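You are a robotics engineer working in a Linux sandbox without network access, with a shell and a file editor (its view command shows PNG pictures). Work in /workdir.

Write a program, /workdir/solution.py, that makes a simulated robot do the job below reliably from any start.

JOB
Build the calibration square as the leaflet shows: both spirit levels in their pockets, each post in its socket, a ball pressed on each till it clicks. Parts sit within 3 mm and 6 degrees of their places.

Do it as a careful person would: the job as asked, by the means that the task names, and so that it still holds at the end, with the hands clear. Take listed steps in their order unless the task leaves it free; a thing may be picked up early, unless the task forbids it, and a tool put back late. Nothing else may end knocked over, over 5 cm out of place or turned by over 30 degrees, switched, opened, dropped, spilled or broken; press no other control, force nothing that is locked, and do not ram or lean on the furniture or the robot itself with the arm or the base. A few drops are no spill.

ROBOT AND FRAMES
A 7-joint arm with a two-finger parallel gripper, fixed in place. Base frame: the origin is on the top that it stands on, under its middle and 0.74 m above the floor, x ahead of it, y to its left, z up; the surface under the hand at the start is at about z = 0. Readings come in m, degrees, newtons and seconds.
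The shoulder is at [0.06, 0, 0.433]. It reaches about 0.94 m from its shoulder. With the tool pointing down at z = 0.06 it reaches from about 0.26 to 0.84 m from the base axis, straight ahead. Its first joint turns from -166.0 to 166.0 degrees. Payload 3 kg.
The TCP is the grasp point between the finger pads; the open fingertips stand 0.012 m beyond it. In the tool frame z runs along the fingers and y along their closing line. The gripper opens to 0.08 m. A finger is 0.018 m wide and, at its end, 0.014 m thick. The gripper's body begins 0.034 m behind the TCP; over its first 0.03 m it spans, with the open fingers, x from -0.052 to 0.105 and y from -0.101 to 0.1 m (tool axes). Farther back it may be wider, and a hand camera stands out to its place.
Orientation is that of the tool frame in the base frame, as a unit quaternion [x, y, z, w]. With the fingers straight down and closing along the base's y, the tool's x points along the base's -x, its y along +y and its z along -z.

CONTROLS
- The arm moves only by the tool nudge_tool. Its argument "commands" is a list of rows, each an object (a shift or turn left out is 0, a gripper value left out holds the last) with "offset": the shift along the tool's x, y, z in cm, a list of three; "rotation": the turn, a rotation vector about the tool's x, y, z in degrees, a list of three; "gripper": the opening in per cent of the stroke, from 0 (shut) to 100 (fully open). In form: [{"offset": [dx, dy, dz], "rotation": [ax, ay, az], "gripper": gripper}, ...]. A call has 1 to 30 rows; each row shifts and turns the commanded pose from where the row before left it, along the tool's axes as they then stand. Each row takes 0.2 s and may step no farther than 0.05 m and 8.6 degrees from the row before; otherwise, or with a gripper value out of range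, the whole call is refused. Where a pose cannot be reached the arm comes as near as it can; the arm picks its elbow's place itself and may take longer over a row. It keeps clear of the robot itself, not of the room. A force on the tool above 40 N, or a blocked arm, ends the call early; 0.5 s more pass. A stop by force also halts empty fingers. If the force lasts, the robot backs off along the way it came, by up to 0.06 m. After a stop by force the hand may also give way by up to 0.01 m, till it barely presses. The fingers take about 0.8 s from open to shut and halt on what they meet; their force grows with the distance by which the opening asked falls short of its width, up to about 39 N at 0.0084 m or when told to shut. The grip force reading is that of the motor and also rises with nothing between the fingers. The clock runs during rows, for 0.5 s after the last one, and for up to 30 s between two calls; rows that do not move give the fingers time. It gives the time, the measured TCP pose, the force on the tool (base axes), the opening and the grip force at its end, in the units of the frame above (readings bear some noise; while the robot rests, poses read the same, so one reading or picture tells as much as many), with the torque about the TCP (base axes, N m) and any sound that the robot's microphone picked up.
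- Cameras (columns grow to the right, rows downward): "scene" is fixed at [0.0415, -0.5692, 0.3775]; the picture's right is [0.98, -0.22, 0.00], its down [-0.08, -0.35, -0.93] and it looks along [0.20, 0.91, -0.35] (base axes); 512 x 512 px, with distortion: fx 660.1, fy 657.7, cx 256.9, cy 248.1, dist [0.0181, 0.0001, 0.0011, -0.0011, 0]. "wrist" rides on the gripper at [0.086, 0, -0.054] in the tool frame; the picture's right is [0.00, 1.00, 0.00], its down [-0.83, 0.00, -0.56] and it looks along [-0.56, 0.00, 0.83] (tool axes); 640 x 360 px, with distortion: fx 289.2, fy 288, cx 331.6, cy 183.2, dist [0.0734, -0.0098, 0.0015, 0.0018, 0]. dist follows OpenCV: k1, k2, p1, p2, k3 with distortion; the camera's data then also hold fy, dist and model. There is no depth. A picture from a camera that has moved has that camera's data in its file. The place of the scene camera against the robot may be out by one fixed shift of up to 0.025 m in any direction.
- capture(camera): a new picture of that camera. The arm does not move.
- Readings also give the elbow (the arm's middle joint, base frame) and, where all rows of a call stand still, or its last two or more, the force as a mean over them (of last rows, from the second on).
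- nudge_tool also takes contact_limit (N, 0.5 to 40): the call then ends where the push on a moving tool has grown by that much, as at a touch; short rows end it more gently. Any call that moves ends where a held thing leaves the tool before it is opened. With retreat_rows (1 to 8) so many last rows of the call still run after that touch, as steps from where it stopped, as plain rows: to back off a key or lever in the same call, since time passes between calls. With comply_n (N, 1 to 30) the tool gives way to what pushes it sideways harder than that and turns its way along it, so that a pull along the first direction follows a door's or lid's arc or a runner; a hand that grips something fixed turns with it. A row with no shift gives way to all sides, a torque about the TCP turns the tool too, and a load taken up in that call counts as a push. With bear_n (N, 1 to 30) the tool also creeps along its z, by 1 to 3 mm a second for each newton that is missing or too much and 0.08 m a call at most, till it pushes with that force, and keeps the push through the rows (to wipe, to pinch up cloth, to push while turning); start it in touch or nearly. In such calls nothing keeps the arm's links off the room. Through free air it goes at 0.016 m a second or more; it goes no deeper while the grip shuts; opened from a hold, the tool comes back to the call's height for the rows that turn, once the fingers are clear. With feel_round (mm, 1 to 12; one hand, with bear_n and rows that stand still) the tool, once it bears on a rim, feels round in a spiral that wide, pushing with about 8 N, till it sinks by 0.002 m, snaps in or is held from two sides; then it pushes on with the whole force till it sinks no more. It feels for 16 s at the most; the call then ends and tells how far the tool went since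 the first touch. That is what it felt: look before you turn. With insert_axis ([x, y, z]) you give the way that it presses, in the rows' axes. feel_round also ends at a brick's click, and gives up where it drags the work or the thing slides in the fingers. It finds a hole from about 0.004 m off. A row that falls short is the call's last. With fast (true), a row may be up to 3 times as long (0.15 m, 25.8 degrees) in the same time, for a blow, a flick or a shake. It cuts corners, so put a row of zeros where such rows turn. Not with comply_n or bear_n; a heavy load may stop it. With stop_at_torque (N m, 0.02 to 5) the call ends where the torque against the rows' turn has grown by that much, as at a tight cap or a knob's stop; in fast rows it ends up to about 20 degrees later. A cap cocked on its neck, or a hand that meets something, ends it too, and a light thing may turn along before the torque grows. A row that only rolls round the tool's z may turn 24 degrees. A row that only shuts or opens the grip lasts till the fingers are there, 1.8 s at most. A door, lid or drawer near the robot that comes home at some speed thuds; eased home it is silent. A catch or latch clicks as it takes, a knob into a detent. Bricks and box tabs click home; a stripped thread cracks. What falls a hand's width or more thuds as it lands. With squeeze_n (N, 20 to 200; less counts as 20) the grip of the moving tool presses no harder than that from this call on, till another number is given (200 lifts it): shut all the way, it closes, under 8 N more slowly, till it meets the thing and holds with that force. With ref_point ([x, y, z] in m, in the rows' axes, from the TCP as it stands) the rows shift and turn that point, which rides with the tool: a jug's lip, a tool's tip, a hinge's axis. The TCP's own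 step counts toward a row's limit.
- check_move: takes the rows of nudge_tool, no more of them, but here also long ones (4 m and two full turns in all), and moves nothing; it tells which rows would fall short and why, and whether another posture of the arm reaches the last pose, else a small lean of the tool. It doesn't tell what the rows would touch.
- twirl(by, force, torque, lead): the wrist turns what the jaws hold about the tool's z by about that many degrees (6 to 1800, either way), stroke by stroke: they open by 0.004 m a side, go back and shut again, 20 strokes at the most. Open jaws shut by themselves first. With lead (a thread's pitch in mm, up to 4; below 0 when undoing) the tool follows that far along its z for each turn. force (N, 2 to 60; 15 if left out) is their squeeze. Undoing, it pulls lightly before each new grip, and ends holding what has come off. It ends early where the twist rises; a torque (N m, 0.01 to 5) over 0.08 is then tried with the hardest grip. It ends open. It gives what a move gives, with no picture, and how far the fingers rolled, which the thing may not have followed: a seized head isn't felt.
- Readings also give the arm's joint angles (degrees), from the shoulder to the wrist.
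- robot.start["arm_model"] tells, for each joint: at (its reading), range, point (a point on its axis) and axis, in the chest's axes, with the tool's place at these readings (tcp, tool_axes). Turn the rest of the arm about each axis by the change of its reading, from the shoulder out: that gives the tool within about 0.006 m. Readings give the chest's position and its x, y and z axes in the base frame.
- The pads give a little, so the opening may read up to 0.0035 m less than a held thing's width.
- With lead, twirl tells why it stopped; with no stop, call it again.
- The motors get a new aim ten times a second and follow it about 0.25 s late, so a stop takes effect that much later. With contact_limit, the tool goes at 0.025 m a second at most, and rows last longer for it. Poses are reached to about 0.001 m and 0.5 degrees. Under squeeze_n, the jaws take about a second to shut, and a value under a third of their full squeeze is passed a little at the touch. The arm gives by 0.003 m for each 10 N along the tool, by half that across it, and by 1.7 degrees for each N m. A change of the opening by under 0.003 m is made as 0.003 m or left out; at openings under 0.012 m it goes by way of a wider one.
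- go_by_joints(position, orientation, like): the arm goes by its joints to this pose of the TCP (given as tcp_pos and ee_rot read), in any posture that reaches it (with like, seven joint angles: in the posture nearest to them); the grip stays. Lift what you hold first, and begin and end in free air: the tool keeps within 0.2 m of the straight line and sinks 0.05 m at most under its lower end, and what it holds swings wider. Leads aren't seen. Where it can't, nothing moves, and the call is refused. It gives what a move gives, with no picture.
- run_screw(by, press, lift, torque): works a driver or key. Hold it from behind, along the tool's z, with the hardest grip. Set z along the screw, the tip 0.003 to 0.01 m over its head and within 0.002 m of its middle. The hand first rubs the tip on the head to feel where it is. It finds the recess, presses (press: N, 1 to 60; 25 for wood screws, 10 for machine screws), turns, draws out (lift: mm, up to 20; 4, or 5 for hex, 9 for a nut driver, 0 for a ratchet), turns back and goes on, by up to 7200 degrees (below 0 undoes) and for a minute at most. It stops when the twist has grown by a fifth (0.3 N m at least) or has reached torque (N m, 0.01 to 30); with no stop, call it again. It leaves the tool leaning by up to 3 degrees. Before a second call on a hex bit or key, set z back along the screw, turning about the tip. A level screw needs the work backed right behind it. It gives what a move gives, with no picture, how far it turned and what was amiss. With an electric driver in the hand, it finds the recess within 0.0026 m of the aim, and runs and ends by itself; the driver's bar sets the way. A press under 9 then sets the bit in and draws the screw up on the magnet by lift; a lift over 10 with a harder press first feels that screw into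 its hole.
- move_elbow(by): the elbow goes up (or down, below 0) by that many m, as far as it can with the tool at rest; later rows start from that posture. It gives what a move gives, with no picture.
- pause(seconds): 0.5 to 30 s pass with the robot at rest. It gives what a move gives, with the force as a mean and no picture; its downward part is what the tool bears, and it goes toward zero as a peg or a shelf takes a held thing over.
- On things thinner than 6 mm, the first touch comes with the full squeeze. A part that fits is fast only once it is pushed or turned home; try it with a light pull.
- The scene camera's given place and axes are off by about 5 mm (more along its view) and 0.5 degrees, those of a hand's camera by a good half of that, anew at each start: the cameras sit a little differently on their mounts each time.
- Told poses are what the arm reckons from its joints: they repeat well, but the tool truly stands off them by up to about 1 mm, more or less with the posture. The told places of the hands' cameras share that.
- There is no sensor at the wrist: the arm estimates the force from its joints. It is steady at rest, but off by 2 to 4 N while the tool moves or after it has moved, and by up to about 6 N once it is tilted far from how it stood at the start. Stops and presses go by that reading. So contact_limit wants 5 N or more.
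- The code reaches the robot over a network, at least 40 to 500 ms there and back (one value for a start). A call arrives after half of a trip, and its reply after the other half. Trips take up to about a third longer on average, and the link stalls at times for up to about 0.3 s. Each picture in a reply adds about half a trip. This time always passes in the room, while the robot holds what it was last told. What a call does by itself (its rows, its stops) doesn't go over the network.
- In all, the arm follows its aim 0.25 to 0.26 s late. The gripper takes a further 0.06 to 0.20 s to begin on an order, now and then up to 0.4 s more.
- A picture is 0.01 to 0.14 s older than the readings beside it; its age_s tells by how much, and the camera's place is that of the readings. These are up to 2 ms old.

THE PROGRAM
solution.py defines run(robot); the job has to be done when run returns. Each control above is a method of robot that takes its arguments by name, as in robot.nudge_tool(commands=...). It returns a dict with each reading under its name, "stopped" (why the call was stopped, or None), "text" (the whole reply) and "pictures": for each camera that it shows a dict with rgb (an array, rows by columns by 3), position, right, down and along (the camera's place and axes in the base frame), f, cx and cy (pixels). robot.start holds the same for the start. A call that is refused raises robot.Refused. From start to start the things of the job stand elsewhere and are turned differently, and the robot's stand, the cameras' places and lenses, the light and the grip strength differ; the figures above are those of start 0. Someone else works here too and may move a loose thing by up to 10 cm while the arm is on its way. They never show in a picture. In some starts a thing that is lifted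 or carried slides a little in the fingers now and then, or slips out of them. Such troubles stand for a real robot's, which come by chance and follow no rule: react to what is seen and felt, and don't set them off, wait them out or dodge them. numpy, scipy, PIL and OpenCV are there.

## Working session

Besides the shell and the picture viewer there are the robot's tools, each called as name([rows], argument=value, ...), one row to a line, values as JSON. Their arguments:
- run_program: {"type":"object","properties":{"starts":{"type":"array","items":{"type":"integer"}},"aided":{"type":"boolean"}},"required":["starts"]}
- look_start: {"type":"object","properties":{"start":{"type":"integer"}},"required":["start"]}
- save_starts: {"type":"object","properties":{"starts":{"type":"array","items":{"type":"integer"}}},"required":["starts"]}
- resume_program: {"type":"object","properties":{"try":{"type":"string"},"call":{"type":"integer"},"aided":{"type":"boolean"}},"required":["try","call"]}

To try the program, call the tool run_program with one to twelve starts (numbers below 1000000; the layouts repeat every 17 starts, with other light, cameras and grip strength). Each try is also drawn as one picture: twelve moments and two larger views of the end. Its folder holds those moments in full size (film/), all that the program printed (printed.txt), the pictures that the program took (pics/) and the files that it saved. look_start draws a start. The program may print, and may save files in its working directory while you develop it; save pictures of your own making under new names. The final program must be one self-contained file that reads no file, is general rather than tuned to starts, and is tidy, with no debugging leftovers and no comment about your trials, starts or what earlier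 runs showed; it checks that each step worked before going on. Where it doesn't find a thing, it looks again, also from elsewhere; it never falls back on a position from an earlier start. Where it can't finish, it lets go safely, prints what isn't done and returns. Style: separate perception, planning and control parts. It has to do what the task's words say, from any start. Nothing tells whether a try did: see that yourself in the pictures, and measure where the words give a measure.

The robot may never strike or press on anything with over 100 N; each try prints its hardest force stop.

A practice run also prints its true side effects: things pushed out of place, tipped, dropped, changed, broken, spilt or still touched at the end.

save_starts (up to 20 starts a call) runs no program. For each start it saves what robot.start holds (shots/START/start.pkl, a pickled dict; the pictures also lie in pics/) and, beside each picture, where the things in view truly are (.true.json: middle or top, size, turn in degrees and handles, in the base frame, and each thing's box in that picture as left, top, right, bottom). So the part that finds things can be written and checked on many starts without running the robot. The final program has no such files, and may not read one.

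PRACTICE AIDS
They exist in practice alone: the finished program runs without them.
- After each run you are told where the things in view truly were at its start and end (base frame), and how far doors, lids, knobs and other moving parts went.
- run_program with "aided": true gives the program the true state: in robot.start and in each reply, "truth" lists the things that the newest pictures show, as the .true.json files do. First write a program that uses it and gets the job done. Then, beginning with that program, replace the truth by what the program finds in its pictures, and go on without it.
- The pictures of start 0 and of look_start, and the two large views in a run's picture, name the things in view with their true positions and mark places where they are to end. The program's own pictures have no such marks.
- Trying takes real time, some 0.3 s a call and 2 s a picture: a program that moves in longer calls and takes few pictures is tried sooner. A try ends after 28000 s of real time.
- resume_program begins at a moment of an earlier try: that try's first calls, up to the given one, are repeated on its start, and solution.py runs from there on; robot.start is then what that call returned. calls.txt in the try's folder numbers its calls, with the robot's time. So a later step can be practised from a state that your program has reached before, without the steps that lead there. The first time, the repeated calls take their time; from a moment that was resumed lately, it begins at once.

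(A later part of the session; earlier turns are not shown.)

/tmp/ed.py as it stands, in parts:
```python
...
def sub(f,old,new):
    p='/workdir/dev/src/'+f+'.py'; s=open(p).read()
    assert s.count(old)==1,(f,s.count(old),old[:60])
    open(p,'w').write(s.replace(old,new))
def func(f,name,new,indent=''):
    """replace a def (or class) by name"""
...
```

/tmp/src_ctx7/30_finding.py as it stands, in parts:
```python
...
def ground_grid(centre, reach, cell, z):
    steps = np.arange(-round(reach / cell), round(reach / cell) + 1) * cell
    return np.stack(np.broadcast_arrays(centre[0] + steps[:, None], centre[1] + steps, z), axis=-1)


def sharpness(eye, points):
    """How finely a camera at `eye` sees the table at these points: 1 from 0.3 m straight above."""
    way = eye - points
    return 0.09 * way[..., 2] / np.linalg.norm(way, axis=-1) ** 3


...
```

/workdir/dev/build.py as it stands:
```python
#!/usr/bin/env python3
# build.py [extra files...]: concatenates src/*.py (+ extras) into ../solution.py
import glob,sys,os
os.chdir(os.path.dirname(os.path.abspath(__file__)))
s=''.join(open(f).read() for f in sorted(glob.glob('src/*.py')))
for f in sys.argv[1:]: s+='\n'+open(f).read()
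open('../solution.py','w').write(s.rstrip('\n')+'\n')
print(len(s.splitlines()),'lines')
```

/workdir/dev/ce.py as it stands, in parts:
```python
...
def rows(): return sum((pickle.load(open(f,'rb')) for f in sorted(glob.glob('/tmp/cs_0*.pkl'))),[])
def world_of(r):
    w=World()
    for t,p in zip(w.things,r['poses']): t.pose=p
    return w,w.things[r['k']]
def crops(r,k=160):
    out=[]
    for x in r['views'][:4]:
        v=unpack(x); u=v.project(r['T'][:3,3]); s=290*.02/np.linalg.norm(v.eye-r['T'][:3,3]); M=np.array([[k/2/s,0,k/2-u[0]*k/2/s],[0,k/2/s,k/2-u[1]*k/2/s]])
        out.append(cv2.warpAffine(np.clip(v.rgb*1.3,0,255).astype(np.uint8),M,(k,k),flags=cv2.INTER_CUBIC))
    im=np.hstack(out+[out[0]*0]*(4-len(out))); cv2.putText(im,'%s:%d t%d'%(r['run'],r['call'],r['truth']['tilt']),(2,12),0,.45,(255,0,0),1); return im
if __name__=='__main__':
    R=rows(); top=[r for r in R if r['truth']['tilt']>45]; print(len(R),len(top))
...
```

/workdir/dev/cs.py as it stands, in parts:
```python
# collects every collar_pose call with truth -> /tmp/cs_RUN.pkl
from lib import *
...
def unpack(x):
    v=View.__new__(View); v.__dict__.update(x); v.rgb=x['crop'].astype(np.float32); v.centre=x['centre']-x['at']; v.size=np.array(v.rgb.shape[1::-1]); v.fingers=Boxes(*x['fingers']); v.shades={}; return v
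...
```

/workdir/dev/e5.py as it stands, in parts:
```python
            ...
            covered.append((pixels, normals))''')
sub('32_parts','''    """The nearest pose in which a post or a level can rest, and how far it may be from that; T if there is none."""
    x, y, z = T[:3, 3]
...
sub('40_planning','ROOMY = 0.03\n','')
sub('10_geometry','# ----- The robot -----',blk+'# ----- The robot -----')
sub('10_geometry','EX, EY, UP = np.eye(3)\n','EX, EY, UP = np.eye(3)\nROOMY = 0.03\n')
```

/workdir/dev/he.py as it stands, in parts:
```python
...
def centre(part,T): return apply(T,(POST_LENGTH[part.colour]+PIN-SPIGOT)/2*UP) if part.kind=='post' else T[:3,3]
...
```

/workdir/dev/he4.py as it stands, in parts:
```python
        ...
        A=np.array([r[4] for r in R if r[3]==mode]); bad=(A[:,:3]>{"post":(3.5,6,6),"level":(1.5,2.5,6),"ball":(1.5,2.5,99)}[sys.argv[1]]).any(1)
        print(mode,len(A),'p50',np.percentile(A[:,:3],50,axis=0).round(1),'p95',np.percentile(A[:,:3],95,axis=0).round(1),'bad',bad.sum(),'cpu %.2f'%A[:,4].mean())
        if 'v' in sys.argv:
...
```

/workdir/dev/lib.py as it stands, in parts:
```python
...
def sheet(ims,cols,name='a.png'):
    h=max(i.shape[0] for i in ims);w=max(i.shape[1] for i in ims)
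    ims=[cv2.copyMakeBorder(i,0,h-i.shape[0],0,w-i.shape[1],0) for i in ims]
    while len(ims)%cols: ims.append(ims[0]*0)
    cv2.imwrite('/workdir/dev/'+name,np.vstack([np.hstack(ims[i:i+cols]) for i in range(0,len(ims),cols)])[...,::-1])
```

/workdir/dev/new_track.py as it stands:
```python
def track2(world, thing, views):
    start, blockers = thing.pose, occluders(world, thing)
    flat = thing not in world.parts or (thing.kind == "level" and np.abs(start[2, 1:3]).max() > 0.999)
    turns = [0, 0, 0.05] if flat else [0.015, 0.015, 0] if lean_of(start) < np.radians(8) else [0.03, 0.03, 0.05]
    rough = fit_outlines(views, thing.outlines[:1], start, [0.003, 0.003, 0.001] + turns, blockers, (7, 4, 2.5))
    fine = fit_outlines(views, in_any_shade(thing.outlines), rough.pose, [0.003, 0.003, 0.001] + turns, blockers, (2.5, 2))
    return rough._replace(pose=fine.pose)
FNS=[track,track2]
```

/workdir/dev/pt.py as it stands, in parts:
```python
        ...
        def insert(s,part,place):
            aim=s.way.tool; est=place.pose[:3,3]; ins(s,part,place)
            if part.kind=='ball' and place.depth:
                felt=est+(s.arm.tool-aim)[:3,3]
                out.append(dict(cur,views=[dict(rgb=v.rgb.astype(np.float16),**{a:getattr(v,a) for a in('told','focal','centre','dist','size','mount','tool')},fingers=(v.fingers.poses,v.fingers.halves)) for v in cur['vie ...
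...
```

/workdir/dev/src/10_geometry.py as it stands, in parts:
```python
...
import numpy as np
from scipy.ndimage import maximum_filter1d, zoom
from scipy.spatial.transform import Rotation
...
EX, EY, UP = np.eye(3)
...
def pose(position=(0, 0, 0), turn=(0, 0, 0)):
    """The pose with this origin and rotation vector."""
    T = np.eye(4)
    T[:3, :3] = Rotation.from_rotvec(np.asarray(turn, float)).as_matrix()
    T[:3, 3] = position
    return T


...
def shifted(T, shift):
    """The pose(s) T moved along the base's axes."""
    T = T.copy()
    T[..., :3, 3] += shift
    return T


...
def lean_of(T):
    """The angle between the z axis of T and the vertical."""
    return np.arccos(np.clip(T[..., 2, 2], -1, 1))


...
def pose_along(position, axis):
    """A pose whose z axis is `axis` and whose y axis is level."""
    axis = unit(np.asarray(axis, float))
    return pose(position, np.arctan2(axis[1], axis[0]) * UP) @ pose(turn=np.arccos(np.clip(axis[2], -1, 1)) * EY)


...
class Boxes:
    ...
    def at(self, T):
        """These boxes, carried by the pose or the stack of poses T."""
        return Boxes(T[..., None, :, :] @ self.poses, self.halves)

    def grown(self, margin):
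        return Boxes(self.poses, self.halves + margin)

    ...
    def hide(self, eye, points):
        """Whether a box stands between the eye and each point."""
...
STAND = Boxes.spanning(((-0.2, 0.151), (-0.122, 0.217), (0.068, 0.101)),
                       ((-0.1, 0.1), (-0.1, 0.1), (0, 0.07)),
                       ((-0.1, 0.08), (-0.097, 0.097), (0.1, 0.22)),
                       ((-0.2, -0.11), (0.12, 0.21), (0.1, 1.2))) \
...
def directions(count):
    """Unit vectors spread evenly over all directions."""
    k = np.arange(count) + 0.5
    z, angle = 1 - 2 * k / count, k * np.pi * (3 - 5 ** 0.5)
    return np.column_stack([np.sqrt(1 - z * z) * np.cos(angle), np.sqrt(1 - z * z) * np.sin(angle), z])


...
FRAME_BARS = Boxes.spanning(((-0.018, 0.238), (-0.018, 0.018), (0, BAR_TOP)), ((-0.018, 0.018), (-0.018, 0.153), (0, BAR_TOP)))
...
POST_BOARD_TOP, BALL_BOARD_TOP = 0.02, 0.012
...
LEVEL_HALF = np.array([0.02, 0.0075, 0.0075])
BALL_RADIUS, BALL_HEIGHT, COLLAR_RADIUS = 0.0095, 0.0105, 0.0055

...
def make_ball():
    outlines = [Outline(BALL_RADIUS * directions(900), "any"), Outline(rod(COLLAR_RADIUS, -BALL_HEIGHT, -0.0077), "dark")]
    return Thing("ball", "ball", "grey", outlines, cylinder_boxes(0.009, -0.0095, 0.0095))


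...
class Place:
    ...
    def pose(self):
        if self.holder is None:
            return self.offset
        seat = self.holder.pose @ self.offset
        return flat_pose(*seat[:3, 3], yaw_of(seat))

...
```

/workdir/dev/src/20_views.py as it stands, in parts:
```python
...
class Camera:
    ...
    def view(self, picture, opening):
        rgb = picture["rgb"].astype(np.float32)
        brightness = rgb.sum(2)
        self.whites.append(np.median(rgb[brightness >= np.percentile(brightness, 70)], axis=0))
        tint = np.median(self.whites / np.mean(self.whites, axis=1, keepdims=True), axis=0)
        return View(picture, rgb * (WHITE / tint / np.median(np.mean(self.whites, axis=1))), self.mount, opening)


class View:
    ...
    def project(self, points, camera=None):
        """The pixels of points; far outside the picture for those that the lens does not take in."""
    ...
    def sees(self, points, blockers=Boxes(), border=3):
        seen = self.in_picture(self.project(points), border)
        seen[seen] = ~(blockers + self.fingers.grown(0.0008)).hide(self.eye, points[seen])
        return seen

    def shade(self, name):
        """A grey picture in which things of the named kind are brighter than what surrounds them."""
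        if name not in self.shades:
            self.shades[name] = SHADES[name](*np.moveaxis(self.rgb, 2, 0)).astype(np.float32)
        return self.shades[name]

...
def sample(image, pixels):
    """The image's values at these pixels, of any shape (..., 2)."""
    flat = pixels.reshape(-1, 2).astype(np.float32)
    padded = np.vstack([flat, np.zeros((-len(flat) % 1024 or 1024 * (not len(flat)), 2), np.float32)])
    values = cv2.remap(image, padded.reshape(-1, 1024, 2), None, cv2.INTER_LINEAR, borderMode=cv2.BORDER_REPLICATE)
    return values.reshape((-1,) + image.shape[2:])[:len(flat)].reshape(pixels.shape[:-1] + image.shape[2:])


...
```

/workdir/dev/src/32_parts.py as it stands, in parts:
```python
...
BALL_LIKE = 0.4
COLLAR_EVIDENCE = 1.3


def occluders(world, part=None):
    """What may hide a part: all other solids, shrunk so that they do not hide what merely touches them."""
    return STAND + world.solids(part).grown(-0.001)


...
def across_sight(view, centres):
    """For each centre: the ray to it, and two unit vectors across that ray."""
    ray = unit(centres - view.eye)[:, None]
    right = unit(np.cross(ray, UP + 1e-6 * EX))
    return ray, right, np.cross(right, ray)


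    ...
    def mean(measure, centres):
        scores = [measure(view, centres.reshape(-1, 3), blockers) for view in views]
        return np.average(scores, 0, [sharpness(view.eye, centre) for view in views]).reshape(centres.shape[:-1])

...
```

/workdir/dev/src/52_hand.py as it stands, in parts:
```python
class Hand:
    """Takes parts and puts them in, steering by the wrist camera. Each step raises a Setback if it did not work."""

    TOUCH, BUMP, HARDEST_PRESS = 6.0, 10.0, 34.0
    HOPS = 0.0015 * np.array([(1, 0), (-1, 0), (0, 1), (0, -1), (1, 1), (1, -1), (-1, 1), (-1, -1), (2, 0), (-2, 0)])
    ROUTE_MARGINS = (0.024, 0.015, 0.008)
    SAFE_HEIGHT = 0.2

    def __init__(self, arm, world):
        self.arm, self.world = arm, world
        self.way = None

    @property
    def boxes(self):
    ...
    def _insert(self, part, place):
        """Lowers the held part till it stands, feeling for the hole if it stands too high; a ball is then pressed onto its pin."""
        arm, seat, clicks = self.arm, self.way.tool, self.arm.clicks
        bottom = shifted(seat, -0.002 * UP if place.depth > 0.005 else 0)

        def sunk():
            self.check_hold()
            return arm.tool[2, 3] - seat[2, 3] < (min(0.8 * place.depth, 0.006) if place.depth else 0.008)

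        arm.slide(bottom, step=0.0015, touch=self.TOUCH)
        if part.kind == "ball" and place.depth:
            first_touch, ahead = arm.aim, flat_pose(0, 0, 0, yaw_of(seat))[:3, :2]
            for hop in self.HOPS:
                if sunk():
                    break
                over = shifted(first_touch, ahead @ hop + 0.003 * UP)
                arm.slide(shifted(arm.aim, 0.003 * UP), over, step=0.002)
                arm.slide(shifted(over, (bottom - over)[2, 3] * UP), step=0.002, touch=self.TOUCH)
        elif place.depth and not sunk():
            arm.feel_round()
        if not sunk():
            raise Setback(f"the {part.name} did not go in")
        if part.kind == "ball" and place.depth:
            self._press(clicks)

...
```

```bash
cd /workdir/dev; cat > new_collar.py <<'EOF'
from scipy.ndimage import gaussian_filter
E=lambda k,d: float(os.environ.get(k,d))
COLLAR_ROOT=0.0077
def collar_cover(across, ray, axes):
    """For each axis of a ball, which lines of sight meet its collar first. They run along `ray` and pass its centre by `across`."""
    off, along, slant = (across ** 2).sum(2), np.moveaxis(across @ axes.T, 2, 0), (axes @ ray)[:, None, None] + 1e-6
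    ends = (-BALL_HEIGHT - along) / slant, (-COLLAR_ROOT - along) / slant
    half = np.sqrt(np.maximum((along * slant) ** 2 - (1 - slant ** 2) * (off - along ** 2 - COLLAR_RADIUS ** 2), 0))
    enter = np.maximum(np.minimum(*ends), (along * slant - half) / (1 - slant ** 2))
    leave = np.minimum(np.maximum(*ends), (along * slant + half) / (1 - slant ** 2))
    ball = np.where(off < BALL_RADIUS ** 2, -np.sqrt(np.abs(BALL_RADIUS ** 2 - off)), np.inf)
    return (enter < np.minimum(leave, ball)).astype(np.float32)


def collar_evidence(world, ball, view, centre, axes):
    """For each axis of a ball, how well the small dark patches in a view match its collar, leaving out where a standing one shows."""
    cell, (ray, right, above) = 0.0006, (vectors[0, 0] for vectors in across_sight(view, centre[None]))
    across = ground_grid((0, 0), 0.017, cell, 0) @ [right, above, ray]
    off, points = np.linalg.norm(across, axis=2), (centre + across).reshape(-1, 3)
    before_dark = (STAND + FRAME_BARS.at(world.frame.pose) + view.fingers).grown(0.001).hide(view.eye, points + 0.05 * ray)
    shown = view.sees(points, occluders(world, ball)) & ((off.ravel() < BALL_RADIUS) | ~before_dark)
    light = sample(view.shade("light"), view.project(centre + across))
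    around = cv2.morphologyEx(light, cv2.MORPH_CLOSE, cv2.getStructuringElement(cv2.MORPH_ELLIPSE, (int(E('K',9)),) * 2))
    black = (off < BALL_RADIUS) * 3 * (E('A',.5) - light / np.percentile(light[off < 0.008], 70))
    dark = gaussian_filter(np.maximum(1 - light / np.maximum(around, 1), black).clip(0, 0.7), 1)
    blur = np.hypot(1, 1.2 * np.linalg.norm(view.eye - centre) / view.focal[0] / cell)
    expected = 0.6 * gaussian_filter(collar_cover(across, ray, axes), (0, blur, blur))
    standing = gaussian_filter(collar_cover(across, ray, directions(500)[:int(E('L',24))]).max(0), E('G',2))
    weight = shown.reshape(off.shape) * np.maximum(1 - 2 * standing, 0) * (cell / 0.001) ** 2
    return (weight * expected * (dark - E('D0',.04) - E('H',.3) * expected)).sum((1, 2))

def collar_scores(world, ball, views, centre):
    axes = directions(500)[125:]
    return axes, np.average([collar_evidence(world, ball, view, centre, axes) for view in views], 0, [sharpness(view.eye, centre) for view in views])
EOF
cat > ce2.py <<'EOF'
from ce import *
def one(r):
    w,b=world_of(r); V=[unpack(x) for x in r['views']]; t0=time.process_time()
    axes,s=collar_scores(w,b,V,r['T'][:3,3]); lean=np.degrees(np.arccos(axes[:,2]))
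    return s.max(),lean[s.argmax()],time.process_time()-t0
if __name__=='__main__':
    R=rows(); R=[r for i,r in enumerate(R) if r['truth']['tilt']>45 or i%int(E('EV',2))==0]; A=np.array(Pool(2).map(one,R)); t=np.array([r['truth']['tilt'] for r in R]); top=t>45
    print(len(R),'top',top.sum(),'S top pct',np.percentile(A[top,0],[0,5,10,20,50]).round(2),'upright',np.percentile(A[~top,0],[50,90,98,99,100]).round(2),'lean err p50,90',np.percentile(np.abs(A[top,1]-t[top]),[50,90]).round(),'cpu %.2f'%A[:,2].mean())
    if 'v' in sys.argv:
        o=np.argsort(A[:,0]); lo=[k for k in o if top[k]][:15]; hi=[k for k in o[::-1] if not top[k]][:15]; ims=[]
        for k in lo+hi: im=crops(R[k],120); cv2.putText(im,'%.2f'%A[k,0],(2,112),0,.5,(255,0,0),1); ims.append(im)
        sheet(ims,3)
EOF
export OMP_NUM_THREADS=1; time K=9 L=24 python ce2.py; ls /tmp/cs_*.pkl | wc -l; cat src/20_views.py
```

```text
217 top 79 S top pct [-0.    0.09  0.33  1.26  4.23] upright [-0.1   0.03  0.32  0.34  0.47] lean err p50,90 [ 4. 13.] cpu 0.28
8
# =============================================================================================
# Perception
# =============================================================================================

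WHITE = 160.0
# The least and the most hue, in degrees, and saturation of each colour.
COLOURS = {"red": (-12, 20, 0.43, 1), "yellow": (36, 56, 0.56, 1), "lime": (58, 86, 0.17, 1), "green": (95, 160, 0.4, 1),
           "blue": (203, 235, 0.43, 1), "wood": (20, 44, 0.2, 0.58)}
SHADES = {
    "light": lambda r, g, b: (r + g + b) / 3,
    "dark": lambda r, g, b: -(r + g + b) / 3,
    "red": lambda r, g, b: r - 1.3 * g + 0.3 * b,
    "green": lambda r, g, b: g - np.maximum(r, b),
    "blue": lambda r, g, b: b - (r + g) / 2,
    "yellow": lambda r, g, b: np.maximum(np.minimum((r + g) / 2, 3 * r - 2.4 * g) - 1.5 * b, 0),
    "lime": lambda r, g, b: g - b,
    "wood": lambda r, g, b: r - b,
}
MOUNT_SPREAD = np.array([0.004] * 3 + [0.007] * 3)
EDGE_CONTRAST = 3.5

Fit = namedtuple("Fit", "pose support seen")


class Camera:
    """What the pictures tell of the wrist camera: its error on its mount, and the colour it gives to the table."""

    def __init__(self):
        self.mount = np.zeros(6)
        self.whites = []

    def view(self, picture, opening):
        rgb = picture["rgb"].astype(np.float32)
        brightness = rgb.sum(2)
        self.whites.append(np.median(rgb[brightness >= np.percentile(brightness, 70)], axis=0))
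        tint = np.median(self.whites / np.mean(self.whites, axis=1, keepdims=True), axis=0)
        return View(picture, rgb * (WHITE / tint / np.median(np.mean(self.whites, axis=1))), self.mount, opening)


class View:
    """One picture of the wrist camera, in colours that make the table a neutral grey."""

    def __init__(self, picture, rgb, mount, opening):
        self.rgb = rgb.astype(np.float32)
        self.told = np.eye(4)
        self.told[:3, :3] = np.column_stack([picture[axis] for axis in ("right", "down", "along")])
        self.told[:3, 3] = picture["position"]
        self.focal = np.array([picture["f"], picture.get("fy", picture["f"])])
        self.centre = np.array([picture["cx"], picture["cy"]])
        self.dist = np.asarray(picture.get("dist", np.zeros(5)), float)
        self.size = np.array(self.rgb.shape[1::-1])
        self.mount = mount
        self.tool = self.told @ inverse(CAMERA_IN_TOOL)
        self.fingers = finger_boxes(opening).at(self.tool)
        self.shades = {}

    @property
    def camera(self):
        return self.told @ pose(self.mount[:3], self.mount[3:])

    @property
    def eye(self):
        return self.camera[:3, 3]

    def from_tool(self, tool):
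        """What the camera would take in with the tool at another pose; it has no picture of its own."""
        view = copy(self)
        view.tool, view.told, view.fingers = tool, tool @ CAMERA_IN_TOOL, self.fingers.at(tool @ inverse(self.tool))
        return view

    def past(self, hold):
        """This view, with a held part counted among what hides the table."""
        view = copy(self)
        view.fingers = self.fingers + (hold.body.at(self.tool) if hold else Boxes())
        return view

    def project(self, points, camera=None):
        """The pixels of points; far outside the picture for those that the lens does not take in."""
        camera = self.camera if camera is None else camera
        local = (points - camera[:3, 3]) @ camera[:3, :3]
        depth = np.maximum(local[..., 2], 1e-3)
        x, y = np.clip(local[..., 0] / depth, -1.6, 1.6), np.clip(local[..., 1] / depth, -1.6, 1.6)
        k1, k2, p1, p2, k3 = self.dist
        r2 = x * x + y * y
        radial = 1 + r2 * (k1 + r2 * (k2 + r2 * k3))
        bent = np.stack([x * radial + 2 * p1 * x * y + p2 * (r2 + 2 * x * x),
                         y * radial + p1 * (r2 + 2 * y * y) + 2 * p2 * x * y], axis=-1)
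        return np.where(local[..., 2:] > 1e-3, bent * self.focal + self.centre, -1e3)

    def rays(self, pixels):
        matrix = np.array([[self.focal[0], 0, self.centre[0]], [0, self.focal[1], self.centre[1]], [0, 0, 1]])
        flat = cv2.undistortPoints(np.asarray(pixels, float).reshape(-1, 1, 2), matrix, self.dist).reshape(-1, 2)
        return unit(np.column_stack([flat, np.ones(len(flat))]) @ self.camera[:3, :3].T)

    def on_plane(self, pixels, z):
        rays, eye = self.rays(pixels), self.eye
        return eye + rays * ((z - eye[2]) / np.minimum(rays[:, 2], -1e-3))[:, None]

    def in_picture(self, pixels, border=3):
        return ((pixels > border) & (pixels < self.size - 1 - border)).all(-1)

    def sees(self, points, blockers=Boxes(), border=3):
        seen = self.in_picture(self.project(points), border)
        seen[seen] = ~(blockers + self.fingers.grown(0.0008)).hide(self.eye, points[seen])
        return seen

    def shade(self, name):
        """A grey picture in which things of the named kind are brighter than what surrounds them."""
        if name not in self.shades:
            self.shades[name] = SHADES[name](*np.moveaxis(self.rgb, 2, 0)).astype(np.float32)
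        return self.shades[name]

    def mask(self, colour):
        """1 where the picture has the named colour, else 0."""
        if ("mask", colour) not in self.shades:
            hue, saturation, value = cv2.split(cv2.cvtColor(cv2.GaussianBlur(self.rgb, (0, 0), 0.7), cv2.COLOR_RGB2HSV))
            first, last, palest, deepest = COLOURS[colour]
            match = ((hue - first) % 360 < last - first) & (saturation > palest) & (saturation <= deepest)
            self.shades["mask", colour] = (match & (value > 0.13 * WHITE)).astype(np.float32)
        return self.shades["mask", colour]


def best_fit(fits):
    return max(fits, key=lambda fit: fit.support)


def sample(image, pixels):
    """The image's values at these pixels, of any shape (..., 2)."""
    flat = pixels.reshape(-1, 2).astype(np.float32)
    padded = np.vstack([flat, np.zeros((-len(flat) % 1024 or 1024 * (not len(flat)), 2), np.float32)])
    values = cv2.remap(image, padded.reshape(-1, 1024, 2), None, cv2.INTER_LINEAR, borderMode=cv2.BORDER_REPLICATE)
    return values.reshape((-1,) + image.shape[2:])[:len(flat)].reshape(pixels.shape[:-1] + image.shape[2:])


def contour(view, points, T, spacing=2.0):
    """Points on the silhouette of a convex body at T, in the body's axes, and their outward normals in the picture."""
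    local = apply(inverse(view.camera) @ T, points)
    if local[:, 2].min() < 0.01:
        return np.zeros((0, 3)), np.zeros((0, 2))
    flat = local[:, :2] / local[:, 2:] * view.focal
    ring = cv2.convexHull(flat.astype(np.float32), returnPoints=False)[:, 0]
    ring = np.append(ring, ring[0])
    run = np.append(0, np.cumsum(np.linalg.norm(np.diff(flat[ring], axis=0), axis=1)))
    count = int(np.clip(run[-1] / spacing, 12, 160))
    stops = (np.arange(count) + 0.5) * run[-1] / count
    here, before, after = (np.column_stack([np.interp(stops + step, run, points[ring, k], period=run[-1]) for k in range(3)])
                           for step in (0, -0.7, 0.7))
    along = unit(view.project(apply(T, after)) - view.project(apply(T, before)))
    return here, np.column_stack([along[:, 1], -along[:, 0]])


def edge_offsets(view, shade, pixels, normals, reach):
    """How far along its normal each pixel lies from the best edge within `reach`, and that edge's contrast."""
    steps = np.arange(-reach - 1, reach + 1.01, 0.5)
    across = pixels[:, None] + steps[:, None] * normals[:, None]
    aside = normals[:, None, ::-1] * (0.7, -0.7)
    image = view.rgb if shade == "any" else view.shade(shade)
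    profile = (sample(image, across - aside) + sample(image, across) + sample(image, across + aside)) / 3
    fall = profile[:, :-3] - profile[:, 3:]
    fall = np.sqrt((fall ** 2).mean(2)) if shade == "any" else fall
    middles = steps[:-3] + 0.75
    peaks = (fall[:, 1:-1] >= fall[:, :-2]) & (fall[:, 1:-1] > fall[:, 2:])
    merit = np.where(peaks, fall[:, 1:-1], 0) / (1 + (middles[1:-1] / reach) ** 2)
    rows, best = np.arange(len(pixels)), merit.argmax(1) + 1
    left, top, right = fall[rows, best - 1], fall[rows, best], fall[rows, best + 1]
    fraction = np.clip(0.5 * (left - right) / np.minimum(left - 2 * top + right, -1e-6), -0.5, 0.5)
    return middles[best] + 0.5 * fraction, np.where(peaks[rows, best - 1], top, 0)


def visible_contours(view, outlines, T, blockers):
    """For each outline of a body at T: its shade, how many contour points it has, and those that show, with normals."""
    covered = []
    for outline in outlines:
        points, normals = contour(view, outline.points, T)
        pixels = view.project(apply(T, points))
        own = np.ones(len(points), bool)
        for corners, outward in covered:
            own &= ((pixels[:, None] - corners) * outward).sum(2).max(1) > 1.0
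        if view.in_picture(pixels).any():
            covered.append((pixels, normals))
        shown = own & view.sees(apply(T, points), blockers)
        yield outline.shade, own.sum(), points[shown], normals[shown]


def fit_outlines(views, outlines, start, spread, blockers=Boxes(), reaches=(6, 4, 2.5, 2, 2), calibrate=False, axes=np.eye(3)):
    """Moves a body from the pose `start` till its outlines lie on the edges in the views.

    `spread` tells how far it may well be from there: shifts along and turns about `axes`. With
    `calibrate` the camera's mount is fitted too. The support is the share of the visible outline
    that has an edge under it; `seen` is the share of the outline that is visible.
    """
    mount = views[0].mount
    scale = np.concatenate([spread, MOUNT_SPREAD if calibrate else np.zeros(6), [0.4]])
    state = np.concatenate([np.zeros(6), mount, [0.0]])
    free = np.flatnonzero(scale)

    def body(s):
        return displaced(start, np.concatenate([axes @ s[:3], axes @ s[3:6]]))

    def misses(s):
        T, error = body(s), pose(s[6:9], s[9:12])
        return np.concatenate([((view.project(apply(T, points), view.told @ error) - found) * normals).sum(1) + s[12]
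                               for view, points, found, normals in edges])

    support = seen = 0.0
    for reach in reaches:
        T, edges, contrasts, total = body(state), [], [], 0
        for view in views:
            rows = []
            for shade, count, points, normals in visible_contours(view, outlines, T, blockers):
                total += count
                if len(points):
                    pixels = view.project(apply(T, points))
                    offsets, contrast = edge_offsets(view, shade, pixels, normals, reach)
                    rows.append((points, pixels + offsets[:, None] * normals, normals))
                    contrasts.append(contrast)
            if rows:
                edges.append((view, *map(np.vstack, zip(*rows))))
        if sum(map(len, contrasts)) < 10:
            return Fit(start, 0.0, 0.0)
        contrast = np.concatenate(contrasts)
        trust = np.clip((contrast - EDGE_CONTRAST / 2) / (2 * EDGE_CONTRAST), 0, 1)
        for _ in range(3):
            miss = misses(state)
            slopes = np.column_stack([(misses(state + 1e-3 * scale[k] * np.eye(13)[k]) - miss) / 1e-3 for k in free])
            weight = trust / (1 + (miss / (reach / 4)) ** 2)
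            normal = slopes.T @ (slopes * weight[:, None]) + np.eye(len(free))
            state[free] -= scale[free] * np.linalg.solve(normal, slopes.T @ (weight * miss) + state[free] / scale[free])
            mount[:] = state[6:12]
        support = float(np.mean((np.abs(misses(state)) < 1.0) & (contrast > EDGE_CONTRAST)))
        seen = len(contrast) / total
    return Fit(body(state), support, seen)


real	1m5.605s
user	0m51.481s
sys	0m9.658s
```

```bash
cd /workdir/dev; export OMP_NUM_THREADS=1; K=9 L=24 python ce2.py v
```

```text
217 top 79 S top pct [-0.    0.09  0.33  1.26  4.23] upright [-0.1   0.03  0.32  0.34  0.47] lean err p50,90 [ 4. 13.] cpu 0.27
```

View /workdir/dev/a.png

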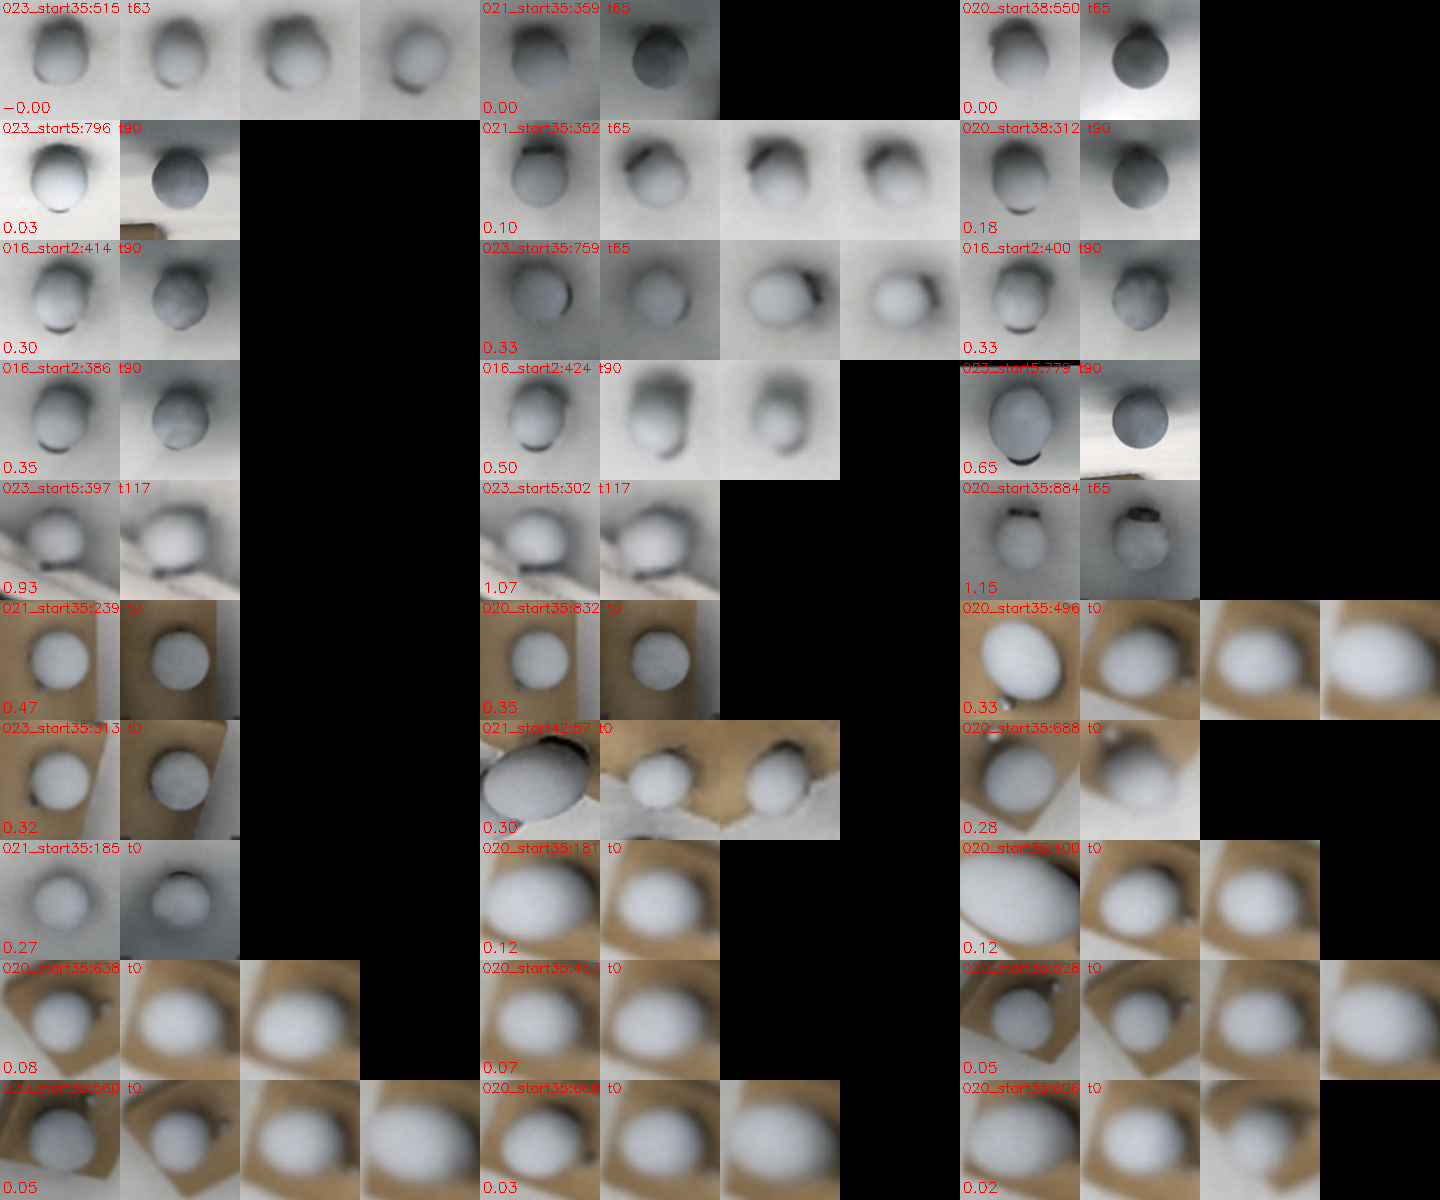

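```bash
cd /workdir/dev; cat ed.py; cat > /tmp/e1.py <<'EOF'
import sys; sys.path.insert(0,'/workdir/dev')
from ed import *
func('32_parts','collar_pose','''def collar_cover(across, ray, axes):
    """For each axis of a ball, which lines of sight meet its collar first. They run along `ray` and pass its centre by `across`."""
    off, along, slant = (across ** 2).sum(2), np.moveaxis(across @ axes.T, 2, 0), (axes @ ray)[:, None, None] + 1e-6
    ends = (-BALL_HEIGHT - along) / slant, (-COLLAR_ROOT - along) / slant
    half = np.sqrt(np.maximum((along * slant) ** 2 - (1 - slant ** 2) * (off - along ** 2 - COLLAR_RADIUS ** 2), 0))
    enter = np.maximum(np.minimum(*ends), (along * slant - half) / (1 - slant ** 2))
    leave = np.minimum(np.maximum(*ends), (along * slant + half) / (1 - slant ** 2))
    ball = np.where(off < BALL_RADIUS ** 2, -np.sqrt(np.abs(BALL_RADIUS ** 2 - off)), np.inf)
    return (enter < np.minimum(leave, ball)).astype(np.float32)


def collar_evidence(world, ball, view, centre):
    """For each toppled axis, how well the small dark patches round a ball match its collar, leaving out where a standing one shows."""
    cell, (ray, right, above) = 0.0006, (vectors[0, 0] for vectors in across_sight(view, centre[None]))
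    across = ground_grid((0, 0), 0.017, cell, 0) @ [right, above, ray]
    off, points = np.linalg.norm(across, axis=2), (centre + across).reshape(-1, 3)
    before_dark = (STAND + FRAME_BARS.at(world.frame.pose) + view.fingers).grown(0.001).hide(view.eye, points + 0.05 * ray)
    shown = view.sees(points, occluders(world, ball)) & ((off.ravel() < BALL_RADIUS) | ~before_dark)
    light = sample(view.shade("light"), view.project(centre + across))
    around = cv2.morphologyEx(light, cv2.MORPH_CLOSE, cv2.getStructuringElement(cv2.MORPH_ELLIPSE, (9, 9)))
    black = (off < BALL_RADIUS) * 3 * (0.5 - light / max(np.percentile(light[off < 0.008], 70), 1))
    dark = gaussian_filter(np.maximum(1 - light / np.maximum(around, 1), black).clip(0, 0.7), 1)
    blur = np.hypot(1, 1.2 * np.linalg.norm(view.eye - centre) / view.focal[0] / cell)
    expected = 0.6 * gaussian_filter(collar_cover(across, ray, TOPPLED_AXES), (0, blur, blur))
    standing = gaussian_filter(collar_cover(across, ray, STANDING_AXES).max(0), 2)
    weight = shown.reshape(off.shape) * np.maximum(1 - 2 * standing, 0) * (cell / 0.001) ** 2
    return (weight * expected * (dark - 0.04 - 0.3 * expected)).sum((1, 2))


def collar_pose(world, ball, views, T):
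    """T turned to where the views show the ball's collar. If they show none, it lies as in T if they allow that, or else it stands."""
    centre = T[:3, 3]
    evidence = np.average([collar_evidence(world, ball, view, centre) for view in views], 0, [sharpness(view.eye, centre) for view in views])
    among_pins = centre[2] > BALL_BOARD_TOP + BALL_HEIGHT / 2
    if evidence.max() > COLLAR_EVIDENCE * (3 if among_pins else 1):
        return pose_along(centre, TOPPLED_AXES[evidence.argmax()])
    as_before = TOPPLED_AXES @ T[:3, 2] > np.cos(np.radians(10))
    return T if (evidence[as_before] > -COLLAR_EVIDENCE).any() else pose(centre)
''')
sub('32_parts','COLLAR_EVIDENCE = 1.3\n','COLLAR_EVIDENCE = 0.3\nSTANDING_AXES, TOPPLED_AXES = directions(500)[:24], directions(500)[135:]\n')
sub('10_geometry','import maximum_filter1d, zoom','import gaussian_filter, maximum_filter1d, zoom')
sub('10_geometry','BALL_RADIUS, BALL_HEIGHT, COLLAR_RADIUS = 0.0095, 0.0105, 0.0055','BALL_RADIUS, BALL_HEIGHT, COLLAR_RADIUS, COLLAR_ROOT = 0.0095, 0.0105, 0.0055, 0.0077')
sub('10_geometry','-BALL_HEIGHT, -0.0077)','-BALL_HEIGHT, -COLLAR_ROOT)')
sub('52_hand','bottom = shifted(seat, -0.002 * UP if place.depth > 0.005 else 0)','bottom = shifted(seat, -self.OVERREACH[part.kind] * UP if place.depth else 0)')
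sub('52_hand','    ROUTE_MARGINS','    OVERREACH = {"level": 0.0, "post": 0.006, "ball": 0.002}\n    ROUTE_MARGINS')
EOF
python /tmp/e1.py; mv new_collar.py old_new_collar.txt; cat > ce3.py <<'EOF'
from ce import *
def one(r):
    w,b=world_of(r); V=[unpack(x) for x in r['views']]; c=r['T'][:3,3]
    e=np.average([collar_evidence(w,b,v,c) for v in V],0,[sharpness(v.eye,c) for v in V]); ab=TOPPLED_AXES@r['T'][:3,2]>np.cos(np.radians(10))
    return e.max(),np.degrees(lean_of(collar_pose(w,b,V,r['T']))),np.degrees(lean_of(r['T'])),e[ab].max() if ab.any() else np.nan,c[2]
if __name__=='__main__':
    R=rows(); A=np.array(Pool(2).map(one,R)); t=np.array([r['truth']['tilt'] for r in R]); top=t>45; tab=A[:,4]<.0172
    print(len(R),'top',top.sum(),'missed',(A[top,1]<45).sum(),'false',(A[~top,1]>45).sum())
    for nm,m in(('table',tab),('raised',~tab)): print(nm,(m&~top).sum(),'upright',np.sort(A[m&~top,0])[-8:].round(2),(m&top).sum(),'top',np.sort(A[m&top,0])[:16].round(2))
    print('as before, truly top',np.sort(A[top&(A[:,2]>45),3])[:10].round(2),'truly upright',np.sort(A[~top&(A[:,2]>45),3]).round(2))
    bad=[k for k in range(len(R)) if (A[k,1]>45)!=top[k]]; ims=[]
    for k in bad[:30]: im=crops(R[k],120); cv2.putText(im,'%.2f'%A[k,0],(2,112),0,.5,(255,0,0),1); ims.append(im)
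    sheet(ims,3)
EOF
head -20 cs.py he.py lib.py | head -70; ls /tmp/cs_*.pkl | wc -l
```

```text
import re
def sub(f,old,new):
    p='/workdir/dev/src/'+f+'.py'; s=open(p).read()
    assert s.count(old)==1,(f,s.count(old),old[:60])
    open(p,'w').write(s.replace(old,new))
def func(f,name,new,indent=''):
    """replace a def (or class) by name"""
    p='/workdir/dev/src/'+f+'.py'; L=open(p).read().split('\n')
    k=[i for i,l in enumerate(L) if re.match(indent+r'(def|class) '+name+r'\b',l)]; assert len(k)==1,(f,name,k)
    a=k[0]; b=a+1
    while b<len(L) and (not L[b].strip() or len(L[b])-len(L[b].lstrip())>len(indent)): b+=1
    while not L[b-1].strip(): b-=1
    if not new:
        while b<len(L)-1 and not L[b].strip(): b+=1
    L[a:b]=new.strip('\n').split('\n') if new else []
    open(p,'w').write('\n'.join(L))
def meth(f,name,new): func(f,name,new,'    ')
==> cs.py <==
# collects every collar_pose call with truth -> /tmp/cs_RUN.pkl
from lib import *
import replay as R_, io, contextlib
def pack(v,c):
    u=v.project(c).astype(int); r=int(290*.04/np.linalg.norm(v.eye-c))+6; a=np.maximum(u-r,0)
    return dict(at=a,crop=v.rgb[a[1]:u[1]+r,a[0]:u[0]+r].astype(np.float16),mount=v.mount.copy(),fingers=(v.fingers.poses,v.fingers.halves),**{k:getattr(v,k) for k in('told','focal','centre','dist','size','tool')})
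def unpack(x):
    v=View.__new__(View); v.__dict__.update(x); v.rgb=x['crop'].astype(np.float32); v.centre=x['centre']-x['at']; v.size=np.array(v.rgb.shape[1::-1]); v.fingers=Boxes(*x['fingers']); v.shades={}; return v
def collect(run):
    rows=[]
    def hook(G,R):
        f=G['collar_pose']
        def g(w,b,V,T):
            r=f(w,b,V,T); c=T[:3,3]
            t=[t for v in V for t in v.truth or [] if 'marker' in t['name'] and np.linalg.norm(np.array(t['centre'])-c)<.009]
            if t: rows.append(dict(run=run,call=R.i,T=T.copy(),got=r,truth=t[0],views=[pack(v,c) for v in V],k=w.things.index(b),poses=[x.pose for x in w.things]))
            return r
        G['collar_pose']=g
    try:
        with contextlib.redirect_stdout(io.StringIO()): R_.replay(run,900,hook,False)

==> he.py <==
# evaluates fit_hold variants on the hold sequences
from hs import *
def seqs(kind=None):
    out=[]
    for f in sorted(glob.glob('/tmp/hs_0*.pkl')): out+=[s for s in pickle.load(open(f,'rb')) if kind is None or kind in s['name']]
    return out
def mk(name): return make_ball() if name=='ball' else make_level() if 'level' in name else make_post(name.split()[0])
def centre(part,T): return apply(T,(POST_LENGTH[part.colour]+PIN-SPIGOT)/2*UP) if part.kind=='post' else T[:3,3]
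def err(part,tool,off,t): return (centre(part,tool@off)-np.array(t['centre']))@tool[:3,:3]*1e3
if __name__=='__main__':
    S=seqs(); print(len(S),sum(len(s['looks']) for s in S))
    rows=[]
    for s in S:
        part=mk(s['name'])
        for i,l in enumerate(s['looks']):
            if l['truth']: rows.append((s['run'],s['name'],l['call'],err(part,l['view']['tool'],l['got'],l['truth']),err(part,l['view']['tool'],s['offset'],l['truth'])))
    bias={r:np.median([x[4] for x in rows if x[0]==r],axis=0) for r in {x[0] for x in rows}}
    pickle.dump(bias,open('/tmp/hbias.pkl','wb'))
    for x in rows:
        a,b=x[3]-bias[x[0]],x[4]-bias[x[0]]

==> lib.py <==
import sys,os,time,pickle,glob
os.chdir('/workdir/dev'); sys.path.insert(0,'/workdir/dev')
for f in sorted(glob.glob('src/*.py')): exec(compile(open(f).read(),f,'exec'))
import cam, truth
def load(run):
    C=Camera(); return [C.view(v,v['last']['grip_width']) for v in cam.views(run)],C.mount
def draw(v,items,s=2,blockers=Boxes()):
    im=cv2.resize(np.clip(v.rgb*1.25,0,255).astype(np.uint8),None,fx=s,fy=s,interpolation=cv2.INTER_CUBIC)
    for outs,T in items:
        if T is None: continue
        for sh,n,p,nn in visible_contours(v,outs,T,blockers):
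            for u in v.project(apply(T,p)): cv2.circle(im,tuple(np.round((u+.5)*s-.5).astype(int)),0 if s<3 else 1,(255,0,255),-1)
    return im
def sheet(ims,cols,name='a.png'):
    h=max(i.shape[0] for i in ims);w=max(i.shape[1] for i in ims)
    ims=[cv2.copyMakeBorder(i,0,h-i.shape[0],0,w-i.shape[1],0) for i in ims]
    while len(ims)%cols: ims.append(ims[0]*0)
    cv2.imwrite('/workdir/dev/'+name,np.vstack([np.hstack(ims[i:i+cols]) for i in range(0,len(ims),cols)])[...,::-1])
10
```

```bash
cd /workdir/dev; export OMP_NUM_THREADS=1; cat /tmp/ts.log | tail -5; time python te.py
```

```text
level loose 1 25 med [-0.6  0.7 -0.1  0.5] sd [0.8 2.  1.1 0.8] sup5 0.99 | med [-0.6  0.6 -0.3  0.4] sd [1.  1.8 1.4 1. ] sup5 0.98
level loose 3 24 med [-0.8  0.7  0.2  0.6] sd [1.2 2.  1.1 0.9] sup5 0.91 | med [-0.9  0.7  0.2  0.8] sd [1.3 2.  1.2 1. ] sup5 0.91
red loose 1 10 med [-0.9  0.8 -0.1  0.9] sd [1.  2.2 1.  0.8] sup5 0.85 | med [-0.9  0.8 -0.2  0.8] sd [1.  2.1 1.  0.8] sup5 0.86
red loose 3 10 med [ 0.3  0.9  0.4 -0.1] sd [1.7 2.3 1.3 1.5] sup5 0.78 | med [ 0.   0.9  0.3 -0. ] sd [1.5 2.2 1.1 1.6] sup5 0.81
red seated 1 11 med [ 0.3  0.1  0.5 -0.1] sd [0.7 1.6 1.3 0.8] sup5 0.73 | med [ 0.4  0.1  0.2 -0.2] sd [0.7 1.6 1.8 0.8] sup5 0.78
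red seated 3 10 med [ 0.8  0.2  0.3 -0.2] sd [1.2 1.7 1.4 1.3] sup5 0.78 | med [ 0.6  0.1  0.2 -0.1] sd [1.6 1.7 1.2 1.8] sup5 0.78
yellow loose 1 27 med [ 0.6  0.4  0.5 -0.4] sd [2.4 1.5 1.2 1.8] sup5 0.81 | med [ 0.6  0.4  0.5 -0.5] sd [1.9 1.5 1.2 1.5] sup5 0.81
yellow loose 3 27 med [ 0.5  0.5  0.3 -0.2] sd [2.6 1.4 1.3 2. ] sup5 0.78 | med [-0.1  0.6  0.3  0.3] sd [3.1 1.5 1.1 2.4] sup5 0.79
yellow seated 1 7 med [ 0.5  0.9 -0.4 -0.4] sd [0.5 1.2 1.2 0.4] sup5 0.56 | med [ 0.6  0.9 -0.4 -0.5] sd [0.4 1.  0.9 0.4] sup5 0.63
yellow seated 3 7 med [ 1.2  0.7  0.2 -1.1] sd [1.  0.8 0.9 0.9] sup5 0.67 | med [ 1.   0.8 -0.1 -0.9] sd [0.9 0.9 1.  1. ] sup5 0.81
blue loose 1 10 med [-0.9 -0.5  0.5  1. ] sd [1.1 1.2 1.3 1.1] sup5 0.92 | med [-0.8 -0.3  0.2  0.9] sd [1.  1.  1.2 1.1] sup5 0.91
blue loose 3 10 med [ 0.7 -0.2  0.4 -0.4] sd [1.7 1.4 1.  1.8] sup5 0.81 | med [ 0.1 -0.2  0.3  0.1] sd [0.9 1.3 1.  1. ] sup5 0.81
blue seated 1 16 med [ 0.7  0.1  0.3 -0.5] sd [0.7 1.2 1.2 0.6] sup5 0.73 | med [ 0.6  0.3  0.  -0.5] sd [0.7 1.5 1.4 0.7] sup5 0.75
blue seated 3 16 med [ 1.   0.2  0.2 -0.5] sd [2.  1.1 1.2 1.4] sup5 0.85 | med [ 0.3  0.3 -0.  -0.3] sd [2.1 1.3 1.3 1.6] sup5 0.87
green loose 1 18 med [-0.4  0.8  0.3  0.3] sd [2.2 1.7 2.3 1.2] sup5 0.78 | med [-0.4  0.8  0.1  0.3] sd [2.5 1.8 2.3 1.4] sup5 0.78
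green loose 3 18 med [0.3 1.  0.2 0. ] sd [1.1 2.3 0.9 0.9] sup5 0.81 | med [0.1 0.9 0.2 0.1] sd [1.  2.2 0.9 1. ] sup5 0.82
green seated 1 11 med [ 0.3  0.5 -0.  -0.1] sd [0.5 2.6 1.2 0.4] sup5 0.65 | med [ 0.3  0.4 -0.1 -0.1] sd [0.4 2.5 0.9 0.4] sup5 0.65
green seated 3 11 med [ 0.6  0.2  0.2 -0.3] sd [0.8 2.5 1.  1. ] sup5 0.81 | med [ 0.3  0.3  0.2 -0.1] sd [0.9 2.5 1.  1.2] sup5 0.86
real	0m46.829s
user	0m44.725s
sys	0m0.283s
```

```bash
cd /workdir/dev; export OMP_NUM_THREADS=1; pkill -f ts.py; ls /tmp/cs_*.pkl | wc -l; time python ce3.py; python build.py logwrap.py; cat logwrap.py | head -60
```

```text
11
446 top 79 missed 2 false 1
table 310 upright [0.05 0.12 0.17 0.17 0.2  0.24 0.26 0.32] 77 top [-0.13 -0.06  0.    0.    0.03  0.18  0.3   0.33  0.33  0.35  0.5   0.65  0.93  1.07  1.15  1.2 ]
raised 57 upright [0.28 0.3  0.32 0.35 0.41 0.55 0.69 0.74] 2 top [6.17 8.32]
as before, truly top [-0.64  0.    0.    0.01  0.07  0.18  0.3   0.33  0.65  0.77] truly upright []
2249 lines
import pickle, time, traceback
class Logged:
    def __init__(s,r): s._r=r; s.start=r.start; s.Refused=r.Refused; s.log=[('start',{},r.start)]
    def __getattr__(s,n):
        f=getattr(s._r,n)
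        def call(**k):
            try: r=f(**k)
            except s.Refused as e:
                s.log.append((n,k,{'refused':str(e)})); raise
            s.log.append((n,k,r))
            if len(s.log)>MAXCALLS: raise RuntimeError('too many calls')
            return r
        return call
MAXCALLS=1100
TRACE=[]
def tr(*a): TRACE.append('%4d '%(len(LOG.log)-1)+' '.join(map(str,a)))
def mm(v): return np.round(np.asarray(v)*1e3,1)
def dg(v): return np.round(np.degrees(v),1)
def spy(owner,name,after):
    f=owner[name] if isinstance(owner,dict) else getattr(owner,name)
    def g(*a,**k):
        t=time.process_time()
        try: r=f(*a,**k)
        except Setback as e: tr(name,'SETBACK',e); raise
        o=after(r,*a,**k)
        if o: tr(name,o,'' if time.process_time()-t<2 else '(%.0fs)'%(time.process_time()-t))
        return r
    if isinstance(owner,dict): owner[name]=g
    else: setattr(owner,name,g)
def dway(w): return 'None' if w is None else '%s c%.1f at %s yaw %d tilt %d open %d rise %d -> %s'%(w.hold.part.name,w.cost,w.tool[:3,3].round(3),dg(yaw_of(w.tool)),dg(np.arcsin(w.tool[2,0])),w.opening*1e3,dg(np.arccos(min(1,w.rise[2]/HOVER))),w.place and w.place.name)
G=globals()
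spy(G,'track',lambda r,w,t,v:'%s n%d sup %.2f seen %.2f d %s turn %s'%(t.name,len(v),r.support,r.seen,mm((r.pose-t.pose)[:3,3]),dg(turn_between(t.pose,r.pose))))
spy(G,'fit_hold',lambda r,v,h:'sup %.2f seen %.2f d %s turn %s'%(r.support,r.seen,mm((r.pose-h.offset)[:3,3]),dg(h.offset[:3,:3]@turn_between(h.offset,r.pose))))
spy(G,'update_world',lambda r,w,v,**k:'%d views missing %s'%(len(v),[t.name for t in w.missing]))
spy(G,'is_gone',lambda r,w,t,v:r and t.name)
spy(Thing,'forget',lambda r,s:s.name)
spy(Arm,'feel_round',lambda r,s:str(s.reply['stopped'])[:90])
spy(G,'plan_pick',lambda r,*a:dway(r))
spy(Hand,'take',lambda r,s,w:'done width %.1f'%(s.arm.opening*1e3))
spy(Hand,'put',lambda r,s,w:'done '+dway(w))
spy(Hand,'_insert',lambda r,s,p,pl:'off %s F %s'%(mm((s.arm.tool-s.way.tool)[:3,3]),s.arm.force))
_run=run
def run(robot):
    global LOG
    L=LOG=Logged(robot); t=time.time()
    try: _run(L)
    except Exception: print(traceback.format_exc()[-900:])
    finally:
        for n,k,r in L.log:
            for p in r.get('pictures',{}).values(): p['rgb']=cv2.imencode('.png',p['rgb'])[1]
        pickle.dump(L.log,open('log.pkl','wb')); open('trace.txt','w').write('\n'.join(TRACE)+'\n')
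        print('real %.0f s cpu %.0f s calls %d'%(time.time()-t,time.process_time(),len(L.log)))
real	2m18.101s
user	3m48.648s
sys	0m38.110s
```

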